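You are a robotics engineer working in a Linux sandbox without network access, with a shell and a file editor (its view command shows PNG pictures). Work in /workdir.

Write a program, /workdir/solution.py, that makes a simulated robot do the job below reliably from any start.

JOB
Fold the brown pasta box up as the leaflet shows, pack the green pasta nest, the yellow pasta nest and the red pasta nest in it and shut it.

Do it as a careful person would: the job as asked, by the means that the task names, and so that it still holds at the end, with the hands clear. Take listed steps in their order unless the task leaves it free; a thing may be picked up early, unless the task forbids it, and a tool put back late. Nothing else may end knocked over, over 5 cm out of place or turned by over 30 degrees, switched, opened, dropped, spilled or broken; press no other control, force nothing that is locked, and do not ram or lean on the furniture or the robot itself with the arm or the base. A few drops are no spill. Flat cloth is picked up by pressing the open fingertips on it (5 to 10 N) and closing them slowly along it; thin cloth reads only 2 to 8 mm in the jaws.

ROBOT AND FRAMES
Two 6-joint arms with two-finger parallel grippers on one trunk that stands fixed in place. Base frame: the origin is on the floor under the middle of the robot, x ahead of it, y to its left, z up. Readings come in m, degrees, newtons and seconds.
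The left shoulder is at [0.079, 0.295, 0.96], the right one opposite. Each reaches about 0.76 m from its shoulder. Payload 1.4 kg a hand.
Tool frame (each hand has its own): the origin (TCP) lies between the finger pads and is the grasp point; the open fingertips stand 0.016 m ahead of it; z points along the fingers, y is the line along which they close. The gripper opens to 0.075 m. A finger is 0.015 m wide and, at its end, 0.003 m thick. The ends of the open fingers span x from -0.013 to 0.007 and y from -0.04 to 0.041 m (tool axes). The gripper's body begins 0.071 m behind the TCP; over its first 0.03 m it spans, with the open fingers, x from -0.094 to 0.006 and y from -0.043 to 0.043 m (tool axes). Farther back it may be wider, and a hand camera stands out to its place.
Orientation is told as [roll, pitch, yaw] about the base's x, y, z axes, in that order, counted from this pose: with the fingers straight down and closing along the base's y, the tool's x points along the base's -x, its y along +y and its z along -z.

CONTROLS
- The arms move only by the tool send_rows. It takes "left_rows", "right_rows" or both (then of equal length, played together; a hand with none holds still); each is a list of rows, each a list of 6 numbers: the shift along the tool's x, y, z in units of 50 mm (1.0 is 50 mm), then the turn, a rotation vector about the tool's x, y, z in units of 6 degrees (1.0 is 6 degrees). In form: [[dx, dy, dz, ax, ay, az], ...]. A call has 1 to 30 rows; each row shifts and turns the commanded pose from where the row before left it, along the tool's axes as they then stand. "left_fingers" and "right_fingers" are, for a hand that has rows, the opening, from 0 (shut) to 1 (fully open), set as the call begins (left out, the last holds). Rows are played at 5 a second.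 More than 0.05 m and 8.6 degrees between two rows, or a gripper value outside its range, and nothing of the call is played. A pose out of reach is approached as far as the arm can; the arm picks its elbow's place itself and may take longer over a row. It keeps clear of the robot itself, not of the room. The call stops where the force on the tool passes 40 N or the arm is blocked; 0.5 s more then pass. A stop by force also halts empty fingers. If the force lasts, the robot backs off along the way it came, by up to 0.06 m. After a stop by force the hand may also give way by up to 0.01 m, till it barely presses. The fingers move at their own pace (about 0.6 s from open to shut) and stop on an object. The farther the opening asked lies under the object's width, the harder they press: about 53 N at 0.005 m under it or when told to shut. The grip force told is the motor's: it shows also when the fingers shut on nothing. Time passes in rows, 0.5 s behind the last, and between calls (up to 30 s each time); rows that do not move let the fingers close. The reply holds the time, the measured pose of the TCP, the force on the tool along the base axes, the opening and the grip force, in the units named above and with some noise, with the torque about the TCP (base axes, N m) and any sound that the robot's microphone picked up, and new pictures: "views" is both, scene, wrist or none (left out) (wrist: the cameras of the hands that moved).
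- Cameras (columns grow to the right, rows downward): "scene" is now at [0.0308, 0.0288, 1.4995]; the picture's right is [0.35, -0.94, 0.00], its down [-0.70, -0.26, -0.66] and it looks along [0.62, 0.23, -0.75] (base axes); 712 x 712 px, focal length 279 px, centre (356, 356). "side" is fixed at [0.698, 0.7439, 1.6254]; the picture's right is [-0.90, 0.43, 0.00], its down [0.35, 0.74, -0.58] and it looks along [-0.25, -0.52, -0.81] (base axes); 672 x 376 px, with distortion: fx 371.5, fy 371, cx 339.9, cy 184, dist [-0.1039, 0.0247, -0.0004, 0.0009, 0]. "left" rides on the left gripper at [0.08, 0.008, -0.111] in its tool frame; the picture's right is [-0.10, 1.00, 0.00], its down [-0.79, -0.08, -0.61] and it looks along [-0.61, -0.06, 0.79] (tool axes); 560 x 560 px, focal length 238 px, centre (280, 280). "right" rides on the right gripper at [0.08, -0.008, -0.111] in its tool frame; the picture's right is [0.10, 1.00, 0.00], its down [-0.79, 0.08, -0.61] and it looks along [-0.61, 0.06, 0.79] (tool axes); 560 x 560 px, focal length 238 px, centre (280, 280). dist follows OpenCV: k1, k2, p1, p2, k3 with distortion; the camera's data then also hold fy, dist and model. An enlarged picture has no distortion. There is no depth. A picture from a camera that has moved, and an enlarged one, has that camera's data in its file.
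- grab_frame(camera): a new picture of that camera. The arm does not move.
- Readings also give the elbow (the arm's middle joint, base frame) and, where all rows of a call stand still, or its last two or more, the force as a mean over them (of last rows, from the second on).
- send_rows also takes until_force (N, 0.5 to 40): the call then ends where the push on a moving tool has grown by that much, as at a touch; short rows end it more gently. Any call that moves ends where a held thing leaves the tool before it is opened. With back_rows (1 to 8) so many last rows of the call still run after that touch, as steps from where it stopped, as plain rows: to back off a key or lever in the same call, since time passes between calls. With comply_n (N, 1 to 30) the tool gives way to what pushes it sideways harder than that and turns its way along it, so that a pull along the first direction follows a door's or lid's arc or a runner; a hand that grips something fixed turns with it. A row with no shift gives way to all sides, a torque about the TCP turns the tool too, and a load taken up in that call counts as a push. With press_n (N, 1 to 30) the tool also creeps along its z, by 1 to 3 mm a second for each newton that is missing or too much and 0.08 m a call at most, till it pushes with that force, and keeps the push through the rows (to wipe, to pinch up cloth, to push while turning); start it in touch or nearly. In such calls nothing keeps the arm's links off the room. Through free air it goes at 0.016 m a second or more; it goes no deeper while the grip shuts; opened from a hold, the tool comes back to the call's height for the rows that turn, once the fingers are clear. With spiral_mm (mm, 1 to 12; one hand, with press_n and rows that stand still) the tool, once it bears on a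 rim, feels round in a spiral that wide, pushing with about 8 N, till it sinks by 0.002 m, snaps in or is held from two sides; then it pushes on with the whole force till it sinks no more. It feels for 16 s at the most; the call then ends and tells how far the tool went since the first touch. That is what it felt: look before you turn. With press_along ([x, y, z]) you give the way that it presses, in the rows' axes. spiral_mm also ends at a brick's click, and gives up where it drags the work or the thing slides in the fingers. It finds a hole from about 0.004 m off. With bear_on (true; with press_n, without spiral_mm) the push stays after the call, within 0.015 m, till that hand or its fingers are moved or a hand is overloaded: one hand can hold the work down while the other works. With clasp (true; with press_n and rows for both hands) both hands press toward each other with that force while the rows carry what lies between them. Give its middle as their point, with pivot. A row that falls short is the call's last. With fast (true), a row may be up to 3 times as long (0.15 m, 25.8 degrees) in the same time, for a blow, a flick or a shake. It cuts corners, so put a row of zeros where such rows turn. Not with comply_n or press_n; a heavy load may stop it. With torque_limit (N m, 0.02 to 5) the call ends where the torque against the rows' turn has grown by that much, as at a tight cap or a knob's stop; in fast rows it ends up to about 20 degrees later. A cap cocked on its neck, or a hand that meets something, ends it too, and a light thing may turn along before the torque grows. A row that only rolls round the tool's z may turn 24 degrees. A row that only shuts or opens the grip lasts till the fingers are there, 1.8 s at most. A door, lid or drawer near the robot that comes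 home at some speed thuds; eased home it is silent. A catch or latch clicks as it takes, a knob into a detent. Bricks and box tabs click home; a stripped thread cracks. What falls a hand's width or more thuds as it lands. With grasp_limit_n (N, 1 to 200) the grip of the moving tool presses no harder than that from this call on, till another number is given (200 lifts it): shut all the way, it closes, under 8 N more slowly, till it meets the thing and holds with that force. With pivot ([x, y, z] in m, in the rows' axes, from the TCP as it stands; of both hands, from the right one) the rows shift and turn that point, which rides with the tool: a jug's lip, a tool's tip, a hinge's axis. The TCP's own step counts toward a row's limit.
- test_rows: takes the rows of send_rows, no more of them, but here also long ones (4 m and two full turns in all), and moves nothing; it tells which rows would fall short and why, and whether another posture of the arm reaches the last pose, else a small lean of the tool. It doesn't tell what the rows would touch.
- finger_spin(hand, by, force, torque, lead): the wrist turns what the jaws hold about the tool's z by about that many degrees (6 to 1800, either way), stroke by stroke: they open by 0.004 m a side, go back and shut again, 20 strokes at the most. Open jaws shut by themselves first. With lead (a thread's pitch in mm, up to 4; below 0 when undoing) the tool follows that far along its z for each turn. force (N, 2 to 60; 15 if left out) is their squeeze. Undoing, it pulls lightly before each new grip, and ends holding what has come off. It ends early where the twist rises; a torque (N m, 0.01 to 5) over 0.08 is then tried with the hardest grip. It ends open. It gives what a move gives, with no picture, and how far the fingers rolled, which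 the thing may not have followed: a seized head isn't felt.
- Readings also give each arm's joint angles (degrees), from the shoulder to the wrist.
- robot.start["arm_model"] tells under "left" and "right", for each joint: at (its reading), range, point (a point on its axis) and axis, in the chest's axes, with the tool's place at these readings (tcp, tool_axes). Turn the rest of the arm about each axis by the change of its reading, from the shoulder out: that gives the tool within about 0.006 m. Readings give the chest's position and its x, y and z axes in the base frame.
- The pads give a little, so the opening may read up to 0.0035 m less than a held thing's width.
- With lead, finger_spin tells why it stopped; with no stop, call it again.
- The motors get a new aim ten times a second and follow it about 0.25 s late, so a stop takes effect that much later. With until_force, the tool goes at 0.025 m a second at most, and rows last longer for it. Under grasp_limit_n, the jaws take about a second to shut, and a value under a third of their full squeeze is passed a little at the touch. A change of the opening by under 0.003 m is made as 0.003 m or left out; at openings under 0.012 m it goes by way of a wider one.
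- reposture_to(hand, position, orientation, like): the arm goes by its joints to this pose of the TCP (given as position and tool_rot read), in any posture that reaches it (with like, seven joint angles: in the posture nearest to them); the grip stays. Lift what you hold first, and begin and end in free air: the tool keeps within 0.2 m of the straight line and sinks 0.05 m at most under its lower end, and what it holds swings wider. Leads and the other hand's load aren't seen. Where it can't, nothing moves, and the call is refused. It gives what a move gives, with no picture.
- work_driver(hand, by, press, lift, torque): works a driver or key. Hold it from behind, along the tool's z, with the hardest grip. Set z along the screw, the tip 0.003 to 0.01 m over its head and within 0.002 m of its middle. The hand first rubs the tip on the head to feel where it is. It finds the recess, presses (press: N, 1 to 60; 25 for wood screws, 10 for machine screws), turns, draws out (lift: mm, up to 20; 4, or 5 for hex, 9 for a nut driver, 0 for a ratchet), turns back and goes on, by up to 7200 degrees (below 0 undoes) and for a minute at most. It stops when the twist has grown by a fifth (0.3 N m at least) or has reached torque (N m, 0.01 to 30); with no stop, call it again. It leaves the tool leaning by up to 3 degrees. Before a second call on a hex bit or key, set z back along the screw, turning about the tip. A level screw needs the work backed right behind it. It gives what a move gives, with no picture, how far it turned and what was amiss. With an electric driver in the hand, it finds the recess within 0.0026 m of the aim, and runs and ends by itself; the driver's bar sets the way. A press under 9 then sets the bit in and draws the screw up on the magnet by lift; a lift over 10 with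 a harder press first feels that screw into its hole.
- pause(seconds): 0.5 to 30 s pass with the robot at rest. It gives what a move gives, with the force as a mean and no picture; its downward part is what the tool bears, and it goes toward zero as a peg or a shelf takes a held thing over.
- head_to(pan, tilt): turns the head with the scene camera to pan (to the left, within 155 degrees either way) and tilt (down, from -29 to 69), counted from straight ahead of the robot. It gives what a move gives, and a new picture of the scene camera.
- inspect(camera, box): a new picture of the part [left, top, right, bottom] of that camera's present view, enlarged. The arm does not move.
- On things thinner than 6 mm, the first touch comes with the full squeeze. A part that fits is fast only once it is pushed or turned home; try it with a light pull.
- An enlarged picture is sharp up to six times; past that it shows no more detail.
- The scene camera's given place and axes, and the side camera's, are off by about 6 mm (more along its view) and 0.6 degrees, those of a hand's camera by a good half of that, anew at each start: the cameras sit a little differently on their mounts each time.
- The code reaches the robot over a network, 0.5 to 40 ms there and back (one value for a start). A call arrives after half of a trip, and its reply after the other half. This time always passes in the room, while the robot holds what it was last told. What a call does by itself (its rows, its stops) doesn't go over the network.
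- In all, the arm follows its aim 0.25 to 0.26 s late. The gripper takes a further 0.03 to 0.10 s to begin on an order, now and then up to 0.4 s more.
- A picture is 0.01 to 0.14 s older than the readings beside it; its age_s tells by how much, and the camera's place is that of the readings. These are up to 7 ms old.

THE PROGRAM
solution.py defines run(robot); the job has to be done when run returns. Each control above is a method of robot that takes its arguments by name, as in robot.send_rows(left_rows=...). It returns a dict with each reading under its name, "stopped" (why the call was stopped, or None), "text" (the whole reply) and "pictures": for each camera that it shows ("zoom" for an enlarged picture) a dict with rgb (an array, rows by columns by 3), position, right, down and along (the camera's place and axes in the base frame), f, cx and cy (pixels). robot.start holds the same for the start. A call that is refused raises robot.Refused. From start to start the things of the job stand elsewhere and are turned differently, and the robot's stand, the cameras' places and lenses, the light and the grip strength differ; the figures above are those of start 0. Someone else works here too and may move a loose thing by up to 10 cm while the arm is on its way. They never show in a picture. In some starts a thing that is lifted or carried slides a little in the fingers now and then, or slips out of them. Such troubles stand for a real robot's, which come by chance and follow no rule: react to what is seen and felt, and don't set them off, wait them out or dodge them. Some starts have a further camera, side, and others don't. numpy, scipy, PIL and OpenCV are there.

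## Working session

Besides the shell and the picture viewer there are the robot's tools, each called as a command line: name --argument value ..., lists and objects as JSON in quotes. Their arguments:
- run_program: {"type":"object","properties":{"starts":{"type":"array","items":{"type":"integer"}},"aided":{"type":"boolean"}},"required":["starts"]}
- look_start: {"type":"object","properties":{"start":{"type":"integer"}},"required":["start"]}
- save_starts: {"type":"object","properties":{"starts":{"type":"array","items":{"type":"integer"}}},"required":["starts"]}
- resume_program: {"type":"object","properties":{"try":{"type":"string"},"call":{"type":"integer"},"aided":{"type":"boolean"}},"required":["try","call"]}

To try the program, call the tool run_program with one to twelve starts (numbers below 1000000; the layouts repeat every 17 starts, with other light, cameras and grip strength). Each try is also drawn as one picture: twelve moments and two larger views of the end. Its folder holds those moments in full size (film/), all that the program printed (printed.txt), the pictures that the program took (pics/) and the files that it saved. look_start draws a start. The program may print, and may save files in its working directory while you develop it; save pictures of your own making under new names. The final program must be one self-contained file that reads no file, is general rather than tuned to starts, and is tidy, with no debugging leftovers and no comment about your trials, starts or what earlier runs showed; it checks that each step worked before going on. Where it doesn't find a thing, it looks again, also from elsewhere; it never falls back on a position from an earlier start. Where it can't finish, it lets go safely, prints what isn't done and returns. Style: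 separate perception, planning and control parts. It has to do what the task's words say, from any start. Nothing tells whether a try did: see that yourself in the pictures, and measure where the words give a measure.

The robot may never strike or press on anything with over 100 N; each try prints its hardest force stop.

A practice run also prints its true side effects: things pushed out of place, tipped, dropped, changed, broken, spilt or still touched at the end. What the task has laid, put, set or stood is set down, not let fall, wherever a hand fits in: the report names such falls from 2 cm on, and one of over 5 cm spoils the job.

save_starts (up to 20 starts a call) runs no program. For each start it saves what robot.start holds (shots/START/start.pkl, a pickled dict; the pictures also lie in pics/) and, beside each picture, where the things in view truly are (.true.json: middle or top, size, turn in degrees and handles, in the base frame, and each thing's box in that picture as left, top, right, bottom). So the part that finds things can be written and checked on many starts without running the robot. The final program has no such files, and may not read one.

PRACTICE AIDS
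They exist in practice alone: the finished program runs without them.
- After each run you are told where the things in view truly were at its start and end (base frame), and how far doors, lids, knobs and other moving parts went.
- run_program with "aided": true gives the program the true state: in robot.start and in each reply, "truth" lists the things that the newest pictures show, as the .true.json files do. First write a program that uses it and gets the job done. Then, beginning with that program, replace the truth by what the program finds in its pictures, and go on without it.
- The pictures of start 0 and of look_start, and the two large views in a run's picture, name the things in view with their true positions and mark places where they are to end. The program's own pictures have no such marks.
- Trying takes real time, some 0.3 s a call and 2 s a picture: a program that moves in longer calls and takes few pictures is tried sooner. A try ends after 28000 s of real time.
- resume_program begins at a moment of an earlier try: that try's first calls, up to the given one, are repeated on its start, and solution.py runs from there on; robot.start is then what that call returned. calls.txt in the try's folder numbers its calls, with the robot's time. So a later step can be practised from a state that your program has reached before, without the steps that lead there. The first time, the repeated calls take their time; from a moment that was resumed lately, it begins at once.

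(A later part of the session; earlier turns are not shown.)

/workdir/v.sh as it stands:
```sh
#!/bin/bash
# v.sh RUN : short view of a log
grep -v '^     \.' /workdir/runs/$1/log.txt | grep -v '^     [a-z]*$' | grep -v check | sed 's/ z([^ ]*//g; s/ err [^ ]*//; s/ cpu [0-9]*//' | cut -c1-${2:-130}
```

run_program --starts '[20,21,32,25]' --aided true

```text
start 20: the program ran to its end; ended at 1248 s after 555 calls; force stops 0; side effects: none; picture: runs/067_start20/film.png
truly, at the start (base frame, m): brown pasta box middle [0.476, 0.171, 0.751], turned 0.0 degrees; green pasta nest middle [0.352, -0.139, 0.771], turned -95.0 degrees; brown pasta box inside top [0.476, 0.173, 0.753], turned 0.0 degrees; yellow pasta nest middle [0.442, -0.148, 0.771], turned -45.0 degrees; red pasta nest middle [0.531, -0.156, 0.771], turned 5.0 degrees; brown pasta box left side middle [0.36, 0.171, 0.751], turned to 0.0 degrees (shut 90.0, open 0.0); brown pasta box left front ear middle [0.36, 0.069, 0.751], turned to -0.0 degrees (shut 90.0, open 0.0); brown pasta box left back ear middle [0.361, 0.271, 0.751], turned to 0.0 degrees (shut 90.0, open 0.0); brown pasta box front wall middle [0.476, 0.07, 0.751], turned to -0.0 degrees (shut 90.0, open 0.0); brown pasta box wall top middle [0.476, 0.043, 0.751], turned to -0.0 degrees (shut 90.0, open 0.0); brown pasta box inner wall middle [0.476, 0.016, 0.751], turned to 0.0 degrees (shut 90.0, open 0.0); brown pasta box back wall middle [0.476, 0.272, 0.751], turned to -0.0 degrees (shut 90.0, open 0.0); brown pasta box left lid wing middle [0.371, 0.371, 0.751], turned to 0.0 degrees (shut 90.0, open 0.0); brown pasta box right side middle [0.592, 0.171, 0.751], turned to 0.0 degrees (shut 90.0, open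 0.0); brown pasta box right front ear middle [0.592, 0.069, 0.751], turned to -0.0 degrees (shut 90.0, open 0.0); brown pasta box lid middle [0.476, 0.367, 0.751], turned to 0.0 degrees (shut 90.0, open 0.0)
truly, at the end (base frame, m): brown pasta box middle [0.536, 0.059, 0.751], turned 48.0 degrees; green pasta nest middle [0.566, 0.082, 0.765], turned -96.0 degrees; brown pasta box inside top [0.535, 0.061, 0.753], turned 48.0 degrees; yellow pasta nest middle [0.517, 0.008, 0.765], turned -44.0 degrees; red pasta nest middle [0.531, -0.156, 0.771], turned 5.0 degrees; brown pasta box lid flap middle [0.389, 0.193, 0.914], turned to 49.5 degrees (shut 90.0, open 0.0); brown pasta box right lid wing middle [0.486, 0.221, 0.854], turned to 92.1 degrees (shut 90.0, open 0.0); brown pasta box lid middle [0.42, 0.165, 0.84], turned to 7.6 degrees (shut 90.0, open 0.0); brown pasta box left lid wing middle [0.371, 0.093, 0.854], turned to 93.5 degrees (shut 90.0, open 0.0); pasta board middle [0.442, -0.148, 0.754], turned -95.0 degrees; brown pasta box back wall middle [0.466, 0.123, 0.768], turned to 43.1 degrees (shut 90.0, open 0.0); brown pasta box right back ear middle [0.525, 0.157, 0.776], turned to 90.4 degrees (shut 90.0, open 0.0)
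truly, parts that move: brown pasta box left side turns from 90 (shut) to 0 (open) degrees: 0 at the start, 0 to 125.3 on the way, 89.1 at the end; brown pasta box left front ear turns from 90 (shut) to 0 (open) degrees: -0 at the start, -0 to 135.1 on the way, 89.6 at the end; brown pasta box left back ear turns from 90 (shut) to 0 (open) degrees: 0 at the start, 0 to 164.9 on the way, 95.1 at the end; brown pasta box front wall turns from 90 (shut) to 0 (open) degrees: -0 at the start, -0 to 94.1 on the way, 89.5 at the end; brown pasta box wall top turns from 90 (shut) to 0 (open) degrees: -0 at the start, -0 to 98.1 on the way, 81.2 at the end; brown pasta box inner wall turns from 90 (shut) to 0 (open) degrees: 0 at the start, -0.5 to 108.9 on the way, 97.8 at the end; brown pasta box back wall turns from 90 (shut) to 0 (open) degrees: -0 at the start, -0.2 to 90.6 on the way, 43.1 at the end; brown pasta box left lid wing turns from 90 (shut) to 0 (open) degrees: 0 at the start, 0 to 162 on the way, 93.5 at the end

start 21: the program ran to its end; ended at 1153 s after 499 calls; force stops 0; side effects: none; picture: runs/067_start21/film.png
truly, at the start (base frame, m): brown pasta box middle [0.476, 0.171, 0.751], turned 0.0 degrees; green pasta nest middle [0.359, -0.146, 0.771], turned -85.0 degrees; brown pasta box inside top [0.476, 0.173, 0.753], turned 0.0 degrees; yellow pasta nest middle [0.448, -0.137, 0.771], turned -35.0 degrees; red pasta nest middle [0.538, -0.129, 0.771], turned 15.0 degrees; brown pasta box left side middle [0.36, 0.171, 0.751], turned to 0.0 degrees (shut 90.0, open 0.0); brown pasta box left front ear middle [0.36, 0.069, 0.751], turned to -0.0 degrees (shut 90.0, open 0.0); brown pasta box left back ear middle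 [0.361, 0.271, 0.751], turned to 0.0 degrees (shut 90.0, open 0.0); brown pasta box front wall middle [0.476, 0.07, 0.751], turned to -0.0 degrees (shut 90.0, open 0.0); pasta board middle [0.448, -0.137, 0.754], turned -85.0 degrees; brown pasta box wall top middle [0.476, 0.043, 0.751], turned to -0.0 degrees (shut 90.0, open 0.0); brown pasta box inner wall middle [0.476, 0.016, 0.751], turned to 0.0 degrees (shut 90.0, open 0.0); brown pasta box back wall middle [0.476, 0.272, 0.751], turned to -0.0 degrees (shut 90.0, open 0.0); brown pasta box left lid wing middle [0.371, 0.371, 0.751], turned to 0.0 degrees (shut 90.0, open 0.0); brown pasta box right side middle [0.592, 0.171, 0.751], turned to 0.0 degrees (shut 90.0, open 0.0); brown pasta box right front ear middle [0.592, 0.069, 0.751], turned to -0.0 degrees (shut 90.0, open 0.0)
truly, at the end (base frame, m): brown pasta box middle [0.543, 0.09, 0.751], turned 45.0 degrees; green pasta nest middle [0.573, 0.109, 0.765], turned -84.0 degrees; brown pasta box inside top [0.541, 0.091, 0.753], turned 45.0 degrees; yellow pasta nest middle [0.52, 0.057, 0.765], turned -35.0 degrees; red pasta nest middle [0.538, -0.129, 0.771], turned 15.0 degrees; brown pasta box lid flap middle [0.401, 0.231, 0.913], turned to 49.7 degrees (shut 90.0, open 0.0); brown pasta box right lid wing middle [0.5, 0.253, 0.853], turned to 95.4 degrees (shut 90.0, open 0.0); brown pasta box lid middle [0.431, 0.201, 0.839], turned to 7.0 degrees (shut 90.0, open 0.0); brown pasta box left lid wing middle [0.379, 0.132, 0.853], turned to 95.8 degrees (shut 90.0, open 0.0); brown pasta box back wall middle [0.476, 0.156, 0.768], turned to 43.1 degrees (shut 90.0, open 0.0); brown pasta box right back ear middle [0.537, 0.187, 0.776],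 turned to 91.4 degrees (shut 90.0, open 0.0); pasta board middle [0.448, -0.137, 0.754], turned -85.0 degrees; brown pasta box left back ear middle [0.447, 0.094, 0.776], turned to 95.4 degrees (shut 90.0, open 0.0)
truly, parts that move: brown pasta box left side turns from 90 (shut) to 0 (open) degrees: 0 at the start, 0 to 136.7 on the way, 89.5 at the end; brown pasta box left front ear turns from 90 (shut) to 0 (open) degrees: -0 at the start, -4.6 to 128.9 on the way, 89.6 at the end; brown pasta box left back ear turns from 90 (shut) to 0 (open) degrees: 0 at the start, -4.6 to 165.4 on the way, 95.4 at the end; brown pasta box front wall turns from 90 (shut) to 0 (open) degrees: -0 at the start, -0 to 93.5 on the way, 89.5 at the end; brown pasta box wall top turns from 90 (shut) to 0 (open) degrees: -0 at the start, -0 to 98.2 on the way, 81 at the end; brown pasta box inner wall turns from 90 (shut) to 0 (open) degrees: 0 at the start, 0 to 108.7 on the way, 98.1 at the end; brown pasta box back wall turns from 90 (shut) to 0 (open) degrees: -0 at the start, -0 to 90.6 on the way, 43.1 at the end; brown pasta box left lid wing turns from 90 (shut) to 0 (open) degrees: 0 at the start, 0 to 166 on the way, 95.8 at the end

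start 32: the program ran to its end; ended at 1434 s after 658 calls; force stops 1, the hardest at 46 N; side effects: none; picture: runs/067_start32/film.png
truly, at the start (base frame, m): brown pasta box middle [0.476, 0.171, 0.751], turned 0.0 degrees; green pasta nest middle [0.41, -0.125, 0.771], turned -90.0 degrees; brown pasta box inside top [0.476, 0.173, 0.753], turned 0.0 degrees; yellow pasta nest middle [0.5, -0.125, 0.771], turned -40.0 degrees; red pasta nest middle [0.59, -0.125, 0.771], turned 10.0 degrees; brown pasta box left front ear middle [0.36, 0.069, 0.751], turned to -0.0 degrees (shut 90.0, open 0.0); brown pasta box left side middle [0.36, 0.171, 0.751], turned to 0.0 degrees (shut 90.0, open 0.0); brown pasta box left back ear middle [0.361, 0.271, 0.751], turned to 0.0 degrees (shut 90.0, open 0.0); brown pasta box front wall middle [0.476, 0.07, 0.751], turned to -0.0 degrees (shut 90.0, open 0.0); brown pasta box wall top middle [0.476, 0.043, 0.751], turned to -0.0 degrees (shut 90.0, open 0.0); brown pasta box inner wall middle [0.476, 0.016, 0.751], turned to 0.0 degrees (shut 90.0, open 0.0); brown pasta box back wall middle [0.476, 0.272, 0.751], turned to -0.0 degrees (shut 90.0, open 0.0); brown pasta box left lid wing middle [0.371, 0.371, 0.751], turned to 0.0 degrees (shut 90.0, open 0.0); pasta board middle [0.5, -0.125, 0.754], turned -90.0 degrees; brown pasta box right front ear middle [0.592, 0.069, 0.751], turned to -0.0 degrees (shut 90.0, open 0.0); brown pasta box right side middle [0.592, 0.171, 0.751], turned to 0.0 degrees (shut 90.0, open 0.0)
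truly, at the end (base frame, m): brown pasta box middle [0.503, 0.072, 0.751], turned 46.0 degrees; green pasta nest middle [0.542, 0.095, 0.765], turned -84.0 degrees; brown pasta box inside top [0.502, 0.073, 0.753], turned 46.0 degrees; yellow pasta nest middle [0.484, 0.025, 0.765], turned -54.0 degrees; red pasta nest middle [0.472, 0.096, 0.765], turned -1.0 degrees; brown pasta box right back ear middle [0.494, 0.17, 0.776], turned to 89.2 degrees (shut 90.0, open 0.0); brown pasta box back wall middle [0.446, 0.126, 0.776], turned to 85.8 degrees (shut 90.0, open 0.0); brown pasta box lid middle [0.495, 0.08, 0.819], turned to 78.4 degrees (shut 90.0, open 0.0); brown pasta box right lid wing middle [0.56, 0.137, 0.802], turned to 92.1 degrees (shut 90.0, open 0.0); brown pasta box left back ear middle [0.405, 0.076, 0.776], turned to 89.3 degrees (shut 90.0, open 0.0); pasta board middle [0.5, -0.125, 0.754], turned -90.0 degrees; brown pasta box right side middle [0.566, 0.139, 0.776], turned to 88.9 degrees (shut 90.0, open 0.0)
truly, parts that move: brown pasta box left front ear turns from 90 (shut) to 0 (open) degrees: -0 at the start, -0 to 135.8 on the way, 89.6 at the end; brown pasta box left side turns from 90 (shut) to 0 (open) degrees: 0 at the start, 0 to 129.9 on the way, 89.3 at the end; brown pasta box left back ear turns from 90 (shut) to 0 (open) degrees: 0 at the start, 0 to 164.2 on the way, 89.3 at the end; brown pasta box front wall turns from 90 (shut) to 0 (open) degrees: -0 at the start, -0 to 94.2 on the way, 89.4 at the end; brown pasta box wall top turns from 90 (shut) to 0 (open) degrees: -0 at the start, -0 to 98.5 on the way, 84.6 at the end; brown pasta box inner wall turns from 90 (shut) to 0 (open) degrees: 0 at the start, -0.8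 to 111 on the way, 94.5 at the end; brown pasta box back wall turns from 90 (shut) to 0 (open) degrees: -0 at the start, -0 to 90.9 on the way, 85.8 at the end; brown pasta box left lid wing turns from 90 (shut) to 0 (open) degrees: 0 at the start, 0 to 172 on the way, 99.5 at the end

start 25: the program ran to its end; ended at 1132 s after 514 calls; force stops 0; side effects: none; picture: runs/067_start25/film.png
truly, at the start (base frame, m): brown pasta box middle [0.428, 0.033, 0.751], turned 45.0 degrees; green pasta nest middle [0.547, -0.277, 0.771], turned -42.0 degrees; brown pasta box inside top [0.426, 0.035, 0.753], turned 45.0 degrees; yellow pasta nest middle [0.607, -0.21, 0.771], turned 8.0 degrees; red pasta nest middle [0.668, -0.144, 0.771], turned 58.0 degrees; brown pasta box back wall middle [0.356, 0.105, 0.751], turned to -0.0 degrees (shut 90.0, open 0.0); brown pasta box lid middle [0.289, 0.172, 0.751], turned to 0.0 degrees (shut 90.0, open 0.0); brown pasta box left back ear middle [0.275, 0.023, 0.751], turned to 0.0 degrees (shut 90.0, open 0.0); brown pasta box left lid wing middle [0.212, 0.1, 0.751], turned to 0.0 degrees (shut 90.0, open 0.0); brown pasta box left side middle [0.346, -0.048, 0.751], turned to 0.0 degrees (shut 90.0, open 0.0); brown pasta box right back ear middle [0.438, 0.186, 0.751], turned to 0.0 degrees (shut 90.0, open 0.0); brown pasta box right lid wing middle [0.361, 0.249, 0.751], turned to 0.0 degrees (shut 90.0, open 0.0); brown pasta box lid flap middle [0.224, 0.237, 0.751], turned to 0.0 degrees (shut 90.0, open 0.0); brown pasta box right side middle [0.509, 0.115, 0.751], turned to 0.0 degrees (shut 90.0, open 0.0); brown pasta box front wall middle [0.499, -0.038, 0.751], turned to -0.0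 degrees (shut 90.0, open 0.0); brown pasta box left front ear middle [0.418, -0.121, 0.751], turned to -0.0 degrees (shut 90.0, open 0.0)
truly, at the end (base frame, m): brown pasta box middle [0.518, 0.071, 0.751], turned 35.0 degrees; green pasta nest middle [0.564, 0.079, 0.765], turned -53.0 degrees; brown pasta box inside top [0.517, 0.072, 0.753], turned 35.0 degrees; yellow pasta nest middle [0.49, 0.028, 0.765], turned -6.0 degrees; red pasta nest middle [0.499, 0.098, 0.765], turned 47.0 degrees; box leaflet middle [0.588, 0.386, 0.883], turned -58.0 degrees; brown pasta box back wall middle [0.473, 0.135, 0.776], turned to 87.7 degrees (shut 90.0, open 0.0); brown pasta box right back ear middle [0.529, 0.168, 0.776], turned to 90.5 degrees (shut 90.0, open 0.0); brown pasta box left back ear middle [0.423, 0.094, 0.776], turned to 90.6 degrees (shut 90.0, open 0.0); brown pasta box lid middle [0.514, 0.077, 0.796], turned to 95.0 degrees (shut 90.0, open 0.0); pasta board middle [0.607, -0.21, 0.754], turned -42.0 degrees
truly, parts that move: brown pasta box back wall turns from 90 (shut) to 0 (open) degrees: -0 at the start, -0.1 to 90.6 on the way, 87.7 at the end; brown pasta box lid turns from 90 (shut) to 0 (open) degrees: 0 at the start, 0 to 95.1 on the way, 95 at the end; brown pasta box left back ear turns from 90 (shut) to 0 (open) degrees: 0 at the start, -2.6 to 160.6 on the way, 90.6 at the end; brown pasta box left lid wing turns from 90 (shut) to 0 (open) degrees: 0 at the start, 0 to 159.8 on the way, 91.2 at the end; brown pasta box left side turns from 90 (shut) to 0 (open) degrees: 0 at the start, 0 to 135.7 on the way, 89.2 at the end; brown pasta box right back ear turns from 90 (shut) to 0 (open) degrees: 0 at the start, -6.6 to 168.5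 on the way, 90.5 at the end; brown pasta box right lid wing turns from 90 (shut) to 0 (open) degrees: 0 at the start, 0 to 157.7 on the way, 90 at the end; brown pasta box lid flap turns from 90 (shut) to 0 (open) degrees: 0 at the start, 0 to 103.7 on the way, 84.6 at the end
```

```bash
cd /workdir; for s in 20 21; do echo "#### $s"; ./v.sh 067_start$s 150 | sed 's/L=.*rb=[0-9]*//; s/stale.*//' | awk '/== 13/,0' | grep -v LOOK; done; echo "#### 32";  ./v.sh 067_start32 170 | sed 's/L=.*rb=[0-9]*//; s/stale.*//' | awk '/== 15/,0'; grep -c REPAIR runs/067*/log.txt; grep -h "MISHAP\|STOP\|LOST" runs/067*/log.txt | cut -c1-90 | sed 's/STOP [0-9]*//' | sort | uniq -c
```

```text
#### 20
== 13 packing the green nest t=1192
  PLAN carry:l0.3
    nest off [12.  1.  0.]
  NESTS #541 yellow 450,-144,754 red 538,-151,754 err -1,-2,0; green 35,-7 err -1,-2,-0;
== 14 packing the yellow nest t=1221
  PLAN carry:r0.3
    nest off [ 4. -2.  0.]
  NESTS #555 red 538,-151,754 green 33,-7 err -2,-3,-0; yellow -53,-21 err -1,-3,-0;
== 15 packing the red nest t=1246
TROUBLE no place is left in the box
  withdraw
#### 21
== 13 packing the green nest t=1086
  PLAN carry:l0.3
    nest off [14.  0.  0.]
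  NESTS #476 red 528,-128,761 yellow 440,-136,761 err -1,-1,0; green 34,-8 err -1,-1,-0;
== 14 packing the yellow nest t=1115
  PLAN carry:r0.3
  MISHAP the yellow nest is not where it was
  withdraw
  NESTS #485 red 528,-128,761 yellow 372,-142,761 err -1,-1,0; green 34,-8 err -1,-1,-0;
  PLAN carry:l0.5
    nest off [  3. -12.   0.]
  NESTS #499 red 528,-128,761 green 32,-7 err -2,-2,-0; yellow -40,-6 err -1,-1,-0;
== 15 packing the red nest t=1151
TROUBLE no place is left in the box
  withdraw
#### 32
== 15 packing the red nest t=1244
  PLAN carry:r0.5
    nest off [ 7. -1.  0.]
  LOOK #568 t=1270 q=0.41 l2/0.32 r7/0.36 @530,90,61 []:  F=89 T=81 I=98 B=43 D=7 P=46 lw=100 rw=94 
  NESTS #570 green 40,-13 yellow -51,-18 err -1,-2,-0; red -7,39 err -2,-2,-0;
== 16 shutting the lid t=1270
  PLAN lug:r0.8 490,90 46
  LOOK #581 t=1291 q=0.39 l2/0.33 r8/0.33 @495,84,46 [lw=4]:  F=88 T=80 I=97 B=42 D=7 P=46 lw=100 rw=94 
  PLAN shut:l0.1 hold:r0.9 hold:r0.5
    lid plan -85,116 seen -87,116 true -84,118 q=0.28
  LOOK #607 t=1341 q=0.40 l2/0.02 r9/0.35 @505,71,47 [P=-3]:  F=90 T=79 I=98 B=50 D=41 P=54 lw=100 rw=94 
  PLAN shut:l0.0 hold:r1.5 hold:r0.5
    lid plan -84,113 seen -81,127 true -79,129 q=0.40
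   STOP 624 stopped in row 4 (left hand): the force on the tool passed its limit at 46 N (the readings
  MISHAP stopped in row 4 (left hand): the force on the tool passed its limit at 46 N (the readings are from after the stop); the commanded pose is now the measured one
  withdraw
  resync ['1.9,-1.0,0.3,-0.7,2.7,2.4', '0.2,2.6,-2.2,1.2,0.5,-0.7'] > ['0.1,-0.3,0.2,-0.5,0.5,0.7', '-0.1,0.4,-0.3,0.6,0.2,-0.3'] set() 1.5s
  LOOK #632 t=1384 q=0.39 l2/0.09 r9/-0.02 @490,78,47 [rb=-3]:  F=89 T=78 I=99 B=51 D=45 P=54 lw=100 rw=92 
  PLAN shut:l0.0 hold:r0.7 hold:r0.5
    lid plan -82,110 seen -84,103 true -81,103 q=0.37
  LOOK #658 t=1432 q=0.42 l2/0.34 r5/0.24 @496,70,47 [R=3 rb=-3]:  F=90 T=80 I=98 B=86 D=78 P=89 lw=97 rw=92 
TROUBLE the arms cannot get at it
  withdraw
runs/067_start20/log.txt:0
runs/067_start21/log.txt:0
runs/067_start25/log.txt:0
runs/067_start32/log.txt:0
      1     stopped in row 2 (right hand): the held thing left the tool; the commanded pos
      2     stopped in row 3 (right hand): the held thing left the tool; the commanded pos
      1     stopped in row 4 (left hand): the force on the tool passed its limit at 46 N (
      1   MISHAP stopped in row 4 (left hand): the force on the tool passed its limit at 46 N (the
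      1   MISHAP the fingers slip off the edge
      1   MISHAP the yellow nest is not where it was
```

View /workdir/runs/067_start32/film.png

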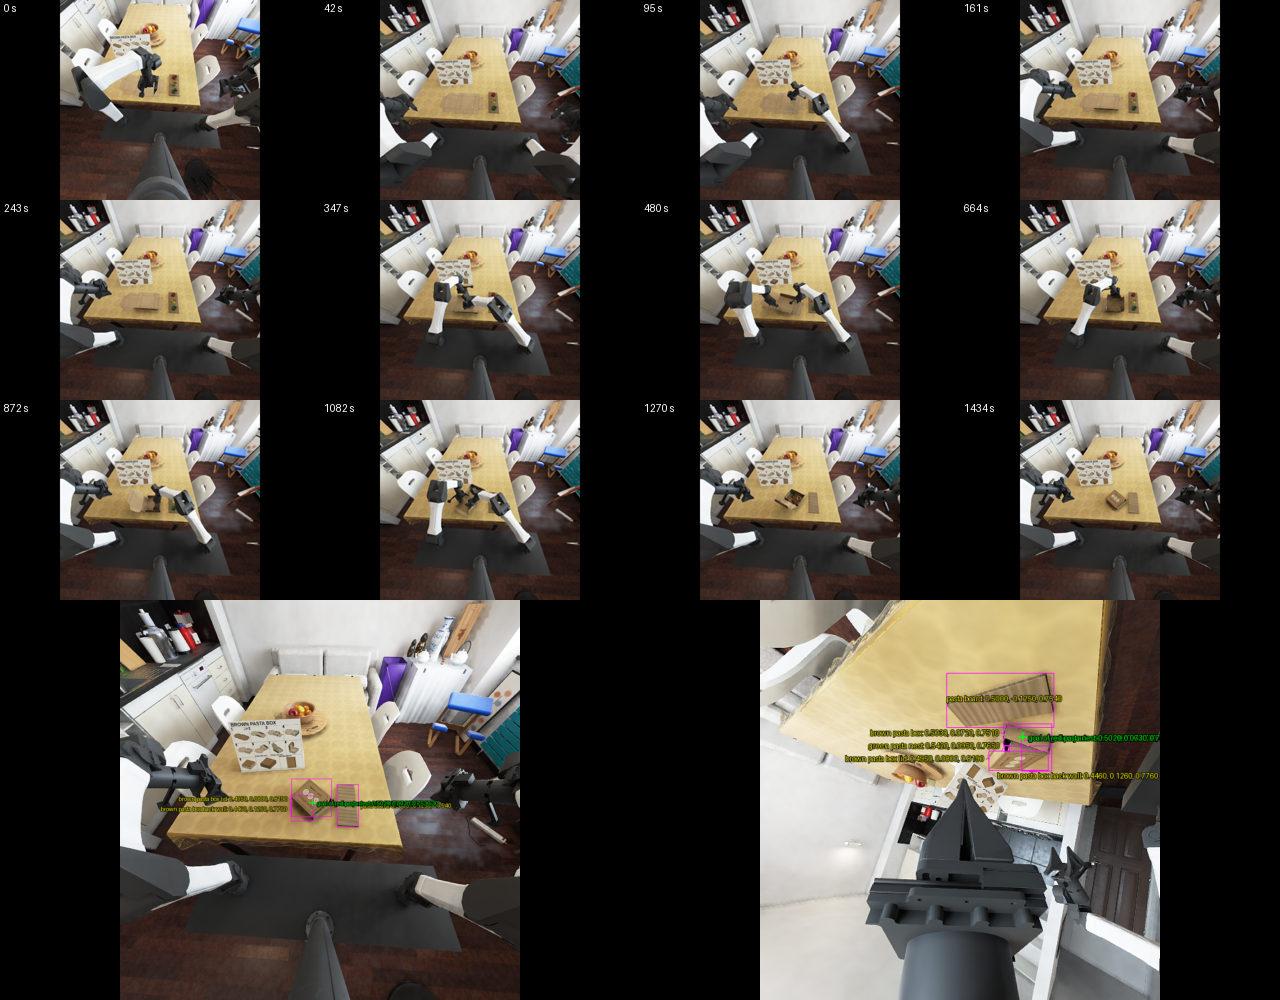

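```bash
cd /workdir; awk '/== 16/,0' runs/067_start32/log.txt | awk '/PLAN shut/,0' | cut -c1-135 | grep -v "check\|resync"
```

```text
  PLAN shut:l0.1 z(0,-77,-64)x(-10,-0,0) hold:r0.9 z(59,33,-74)x(-6,8,-1) hold:r0.5 z(59,7,-81)x(-8,-1,-6)
     shut
     . 584 r -10,-80,27 F-1,1,-1 R4 || 
     . 586 l -4,22,86 F0,0,-3 R5 g74 | r -8,-79,30 F-1,2,-1 R1 || B=90 D=56 @496,85,46
    lid plan -85,116 seen -87,116 true -84,118 q=0.28
     . 589 l -5,22,85 F1,3,-1 R3 g74 || lb=94 D=57
     . 590 r -9,-88,95 F-4,0,3 R5 | l -4,22,85 F1,3,-1 R3 g74 || 
     . 591 r -8,-86,86 F-1,2,-0 R8 | l -4,22,84 F0,3,-0 R5 g74 || D=58 P=57 @496,86,47
     . 592 r -9,-79,75 F-1,4,1 R7 | l -4,22,84 F0,2,-0 R6 g74 || P=76
     . 593 r -8,-66,68 F-1,6,3 R5 | l -4,22,85 F0,1,-2 R6 g74 || D=57 P=97
     . 594 r -9,-66,63 F2,6,-1 R8 | l -4,22,82 F-0,-3,-5 R11 g74 || B=89 D=60 @497,87,47
     . 595 r -9,-70,52 F2,7,0 R12 | l -5,22,77 F-0,-3,-5 R12 g74 || B=86 D=69 P=92
     . 596 r -7,-72,50 F2,7,-0 R9 | l -5,20,74 F-0,-1,-5 R14 g74 || D=72 P=90
     . 597 r -4,-69,51 F-1,7,2 R10 | l -3,17,68 F-1,-6,-14 R22 g74 || lb=89 rb=89 F=89 T=82 D=78 @495,89,48
     . 598 r -4,-73,51 F-1,8,2 R11 | l -4,15,65 F-0,-8,-23 R29 g75 || lb=90 rb=90 I=97 B=89 D=74 P=94
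     . 599 l -5,14,65 F-2,-11,-30 R40 g75 || lb=91 T=83 I=96 B=91 D=73 P=95
     . 600 r -6,-103,54 F-2,1,1 R9 || lb=94 rb=93 T=84 I=95 @498,84,47
     . 601 l -4,12,69 F2,-1,-21 R25 g75 || rb=92 @503,78,47
     . 602 l -6,15,64 F3,3,-23 R25 g75 || 
     . 603 l -5,50,121 F1,4,4 R4 g74 || lb=89 rb=89 B=85 D=72 P=62 @505,72,47
  LOOK #607 t=1341 q=0.40 l2/0.02 r9/0.35 @505,71,47 err -0.4,-1.4,0.5 [P=-3] cpu 3: L=89 R=89 lf=89 rf=89 lb=89 rb=89 F=90 T=79 I=98 B
  PLAN shut:l0.0 z(0,-77,-64)x(-10,-0,0) hold:r1.5 z(59,33,-74)x(-6,8,-1) hold:r0.5 z(59,7,-81)x(-8,-1,-6)
     shut
     . 610 r -8,-83,26 F-0,1,-1 R11 || B=50 D=41 P=54 @505,73,46
     . 612 l -1,16,101 F-0,-6,-10 R24 g74 | r -5,-79,29 F-1,2,-0 R2 || lb=95 rb=94 B=91 D=51 rw=92 @506,71,46
    lid plan -84,113 seen -81,127 true -79,129 q=0.40
     . 615 l 0,29,79 F0,-0,-2 R3 g74 || lb=92 rb=90 B=84 D=68 @509,66,46
     . 616 r -5,-83,94 F-3,1,2 R8 | l 0,29,78 F0,-0,-2 R4 g74 || 
     . 617 r 3,-72,91 F-2,2,-1 R4 | l 1,30,77 F-0,-1,-2 R1 g74 || lb=90 rb=89 B=85 D=71 P=62
     . 618 r 3,-76,77 F-4,2,2 R12 | l 3,19,76 F-0,-1,-2 R3 g74 || lb=89 D=74 P=65 @500,73,46
     . 619 r 4,-69,71 F-4,3,3 R5 | l 1,19,75 F-0,-1,-1 R3 g74 || D=75 P=79 @499,75,46
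     . 620 r 5,-67,65 F-4,4,4 R6 | l -1,17,70 F0,-1,-2 R5 g74 || B=86 D=77 P=84 @497,77,46
     . 621 r 5,-70,60 F-2,3,-0 R4 | l -1,15,68 F-0,-3,-4 R10 g75 || B=87 D=76 P=86
     . 622 r 5,-72,55 F-3,3,0 R6 | l 1,14,69 F-1,-7,-10 R16 g75 || lb=90 rb=90 B=88 D=75 P=88 @497,76,46
     . 623 r 4,-72,55 F-4,3,1 R5 | l -1,14,66 F-1,-12,-18 R30 g75 || B=89 D=74 P=89 @498,76,46
   STOP 624 stopped in row 4 (left hand): the force on the tool passed its limit at 46 N (the readings
     . 624 r 7,-71,55 F0,0,0 R3 | l -1,16,67 F0,0,0 R11 g75 || B=88 D=75 P=86 @500,72,47
  MISHAP stopped in row 4 (left hand): the force on the tool passed its limit at 46 N (the readings are from after the stop); the comma
  withdraw
     . 625 l -3,30,106 F2,10,11 R5 g74 || B=86 D=79 P=73 @496,76,47
     . 626 r -10,-78,99 F-1,-2,3 R5 || lb=89 rb=89 B=78 D=59 P=54 @491,79,47
  LOOK #632 t=1384 q=0.39 l2/0.09 r9/-0.02 @490,78,47 err -1.4,0.4,-0.4 [rb=-3] cpu 3: L=89 R=89 lf=89 rf=89 lb=89 rb=89 F=89 T=78 I=99
  PLAN shut:l0.0 z(0,-90,-44)x(-10,-0,0) hold:r0.7 z(59,33,-74)x(-6,8,-1) hold:r0.5 z(59,7,-81)x(-8,-1,-6)
     shut
     . 635 r -4,-80,33 F3,0,-1 R10 || B=51 D=45 @492,79,47
     . 637 l -0,22,84 F-1,-2,-4 R6 g74 | r -2,-78,36 F1,1,-0 R4 || B=85 D=66 @491,80,47
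    lid plan -82,110 seen -84,103 true -81,103 q=0.37
     . 640 l -0,23,83 F-0,1,-2 R2 g74 || 
     . 641 r -3,-84,94 F-1,-0,2 R9 | l -0,23,83 F-0,1,-2 R1 g74 || 
     . 642 r -3,-80,92 F2,1,-1 R4 | l -0,23,83 F-0,0,-2 R2 g74 || B=84 P=56
     . 643 r -3,-73,81 F-0,2,1 R6 | l -0,23,82 F0,1,-1 R1 g74 || D=67 P=73
     . 644 r -3,-66,76 F1,4,-0 R4 | l -0,23,83 F-0,0,-2 R2 g74 || P=87
     . 645 r -2,-61,70 F1,4,-1 R3 | l -0,22,82 F-1,-4,-4 R3 g74 || D=68 P=97 @490,81,47
     . 646 r -2,-63,61 F2,4,-1 R4 | l -1,20,79 F-1,-4,-6 R5 g74 || D=71 @490,82,47
     . 647 r -2,-65,55 F1,4,0 R7 | l -0,17,76 F-1,-4,-7 R9 g74 || B=85 D=73 P=94 @489,82,47
     . 648 r -2,-67,55 F0,3,0 R4 | l -0,13,69 F-1,-6,-13 R17 g75 || B=87 D=78 P=90 @486,85,47
     . 649 r 0,-67,56 F-0,3,0 R3 | l -0,13,68 F-1,-11,-24 R28 g75 || B=88 D=77 P=91 @487,84,47
     . 650 l -1,11,65 F-2,-13,-30 R33 g75 || lb=90 rb=90 T=85 I=94 B=90 D=74 P=95
     . 651 r 1,-97,65 F1,0,-2 R8 || @487,83,47
     . 652 l -1,11,68 F0,-6,-25 R26 g75 || @493,75,47
     . 653 l -2,12,65 F1,-4,-29 R29 g75 || 
     . 654 l -0,45,124 F-0,1,1 R4 g74 || lb=89 rb=89 B=86 D=78 P=89 @496,71,46
  LOOK #658 t=1432 q=0.42 l2/0.34 r5/0.24 @496,70,47 err 0.0,-0.5,0.5 [R=3 rb=-3] cpu 3: L=89 R=89 lf=89 rf=89 lb=89 rb=89 F=90 T=80 I=
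TROUBLE the arms cannot get at it
  withdraw
```

```bash
cd /workdir; awk '/== 16/,0' runs/067_start25/log.txt | awk '/PLAN shut/,0' | cut -c1-135 | grep -v "check\|resync"
```

```text
  PLAN shut:l0.0 z(-0,-77,-64)x(-10,-0,0) hold:r0.5 z(41,48,-77)x(0,8,5) hold:r0.5 z(59,7,-81)x(-8,-1,-6)
     shut
     . 491 r -8,-83,34 F2,4,-3 R4 || 
     . 493 l -5,21,87 F1,1,-3 R7 g75 | r -9,-80,36 F0,4,-2 R2 || lb=93 B=91 D=56 @517,59,34
    lid plan -84,114 seen -87,113 true -84,115 q=0.31
     . 496 l -5,21,86 F1,2,-2 R3 g75 || D=57
     . 497 r -7,-92,102 F2,1,-3 R10 | l -5,21,86 F1,2,-2 R2 g75 || 
     . 498 r -4,-88,94 F4,3,-5 R2 | l -5,21,85 F0,2,-2 R2 g75 || B=90 D=58 P=60 @517,60,34
     . 499 r -4,-81,84 F4,4,-5 R4 | l -5,20,85 F0,2,-2 R2 g75 || P=78 @517,61,34
     . 500 r -6,-72,77 F5,6,-5 R3 | l -5,20,86 F0,1,-3 R4 g75 || P=95 @517,61,35
     . 501 r -5,-66,72 F7,7,-7 R5 | l -5,22,84 F-0,-1,-5 R9 g75 || B=88 D=62 P=101 @518,61,35
     . 502 r -6,-68,61 F7,7,-7 R6 | l -5,23,79 F-1,-3,-7 R9 g75 || lb=90 rb=90 B=84 D=70 P=96
     . 503 r -6,-72,54 F6,7,-5 R7 | l -5,20,76 F-0,-2,-7 R12 g75 || lb=89 rb=89 B=85 D=72 P=93 @518,62,35
     . 504 r 0,-70,56 F4,6,-4 R4 | l -5,15,63 F-0,2,-7 R8 g75 || B=86 D=84 P=92 rw=90 @515,65,35
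     . 505 r 2,-65,55 F2,2,-2 R6 | l -5,14,49 F-0,4,-7 R12 g75 || lb=90 rb=90 B=88 D=95 P=84 @512,68,35
     . 506 l -5,12,49 F-0,1,-14 R16 g75 || B=90 D=92 P=88
     . 507 r -4,-100,60 F0,1,-2 R4 || 
     . 508 l -5,11,49 F-0,0,-13 R16 g75 || B=91
     . 509 l -5,11,49 F-0,-0,-20 R24 g75 || lb=92 rb=93
     . 510 l -6,43,108 F-0,4,2 R4 g75 || lb=91 rb=90 B=88 D=95 P=85 lw=91 @512,66,35
  LOOK #514 t=1130 q=0.41 l6/0.43 r7/0.38 @511,66,35 err -0.7,0.0,-0.1 [rb=7] cpu 3: L=90 R=90 lf=89 rf=89 lb=91 rb=90 F=89 T=82 I=97 B
DONE t=1130 cpu=196
```

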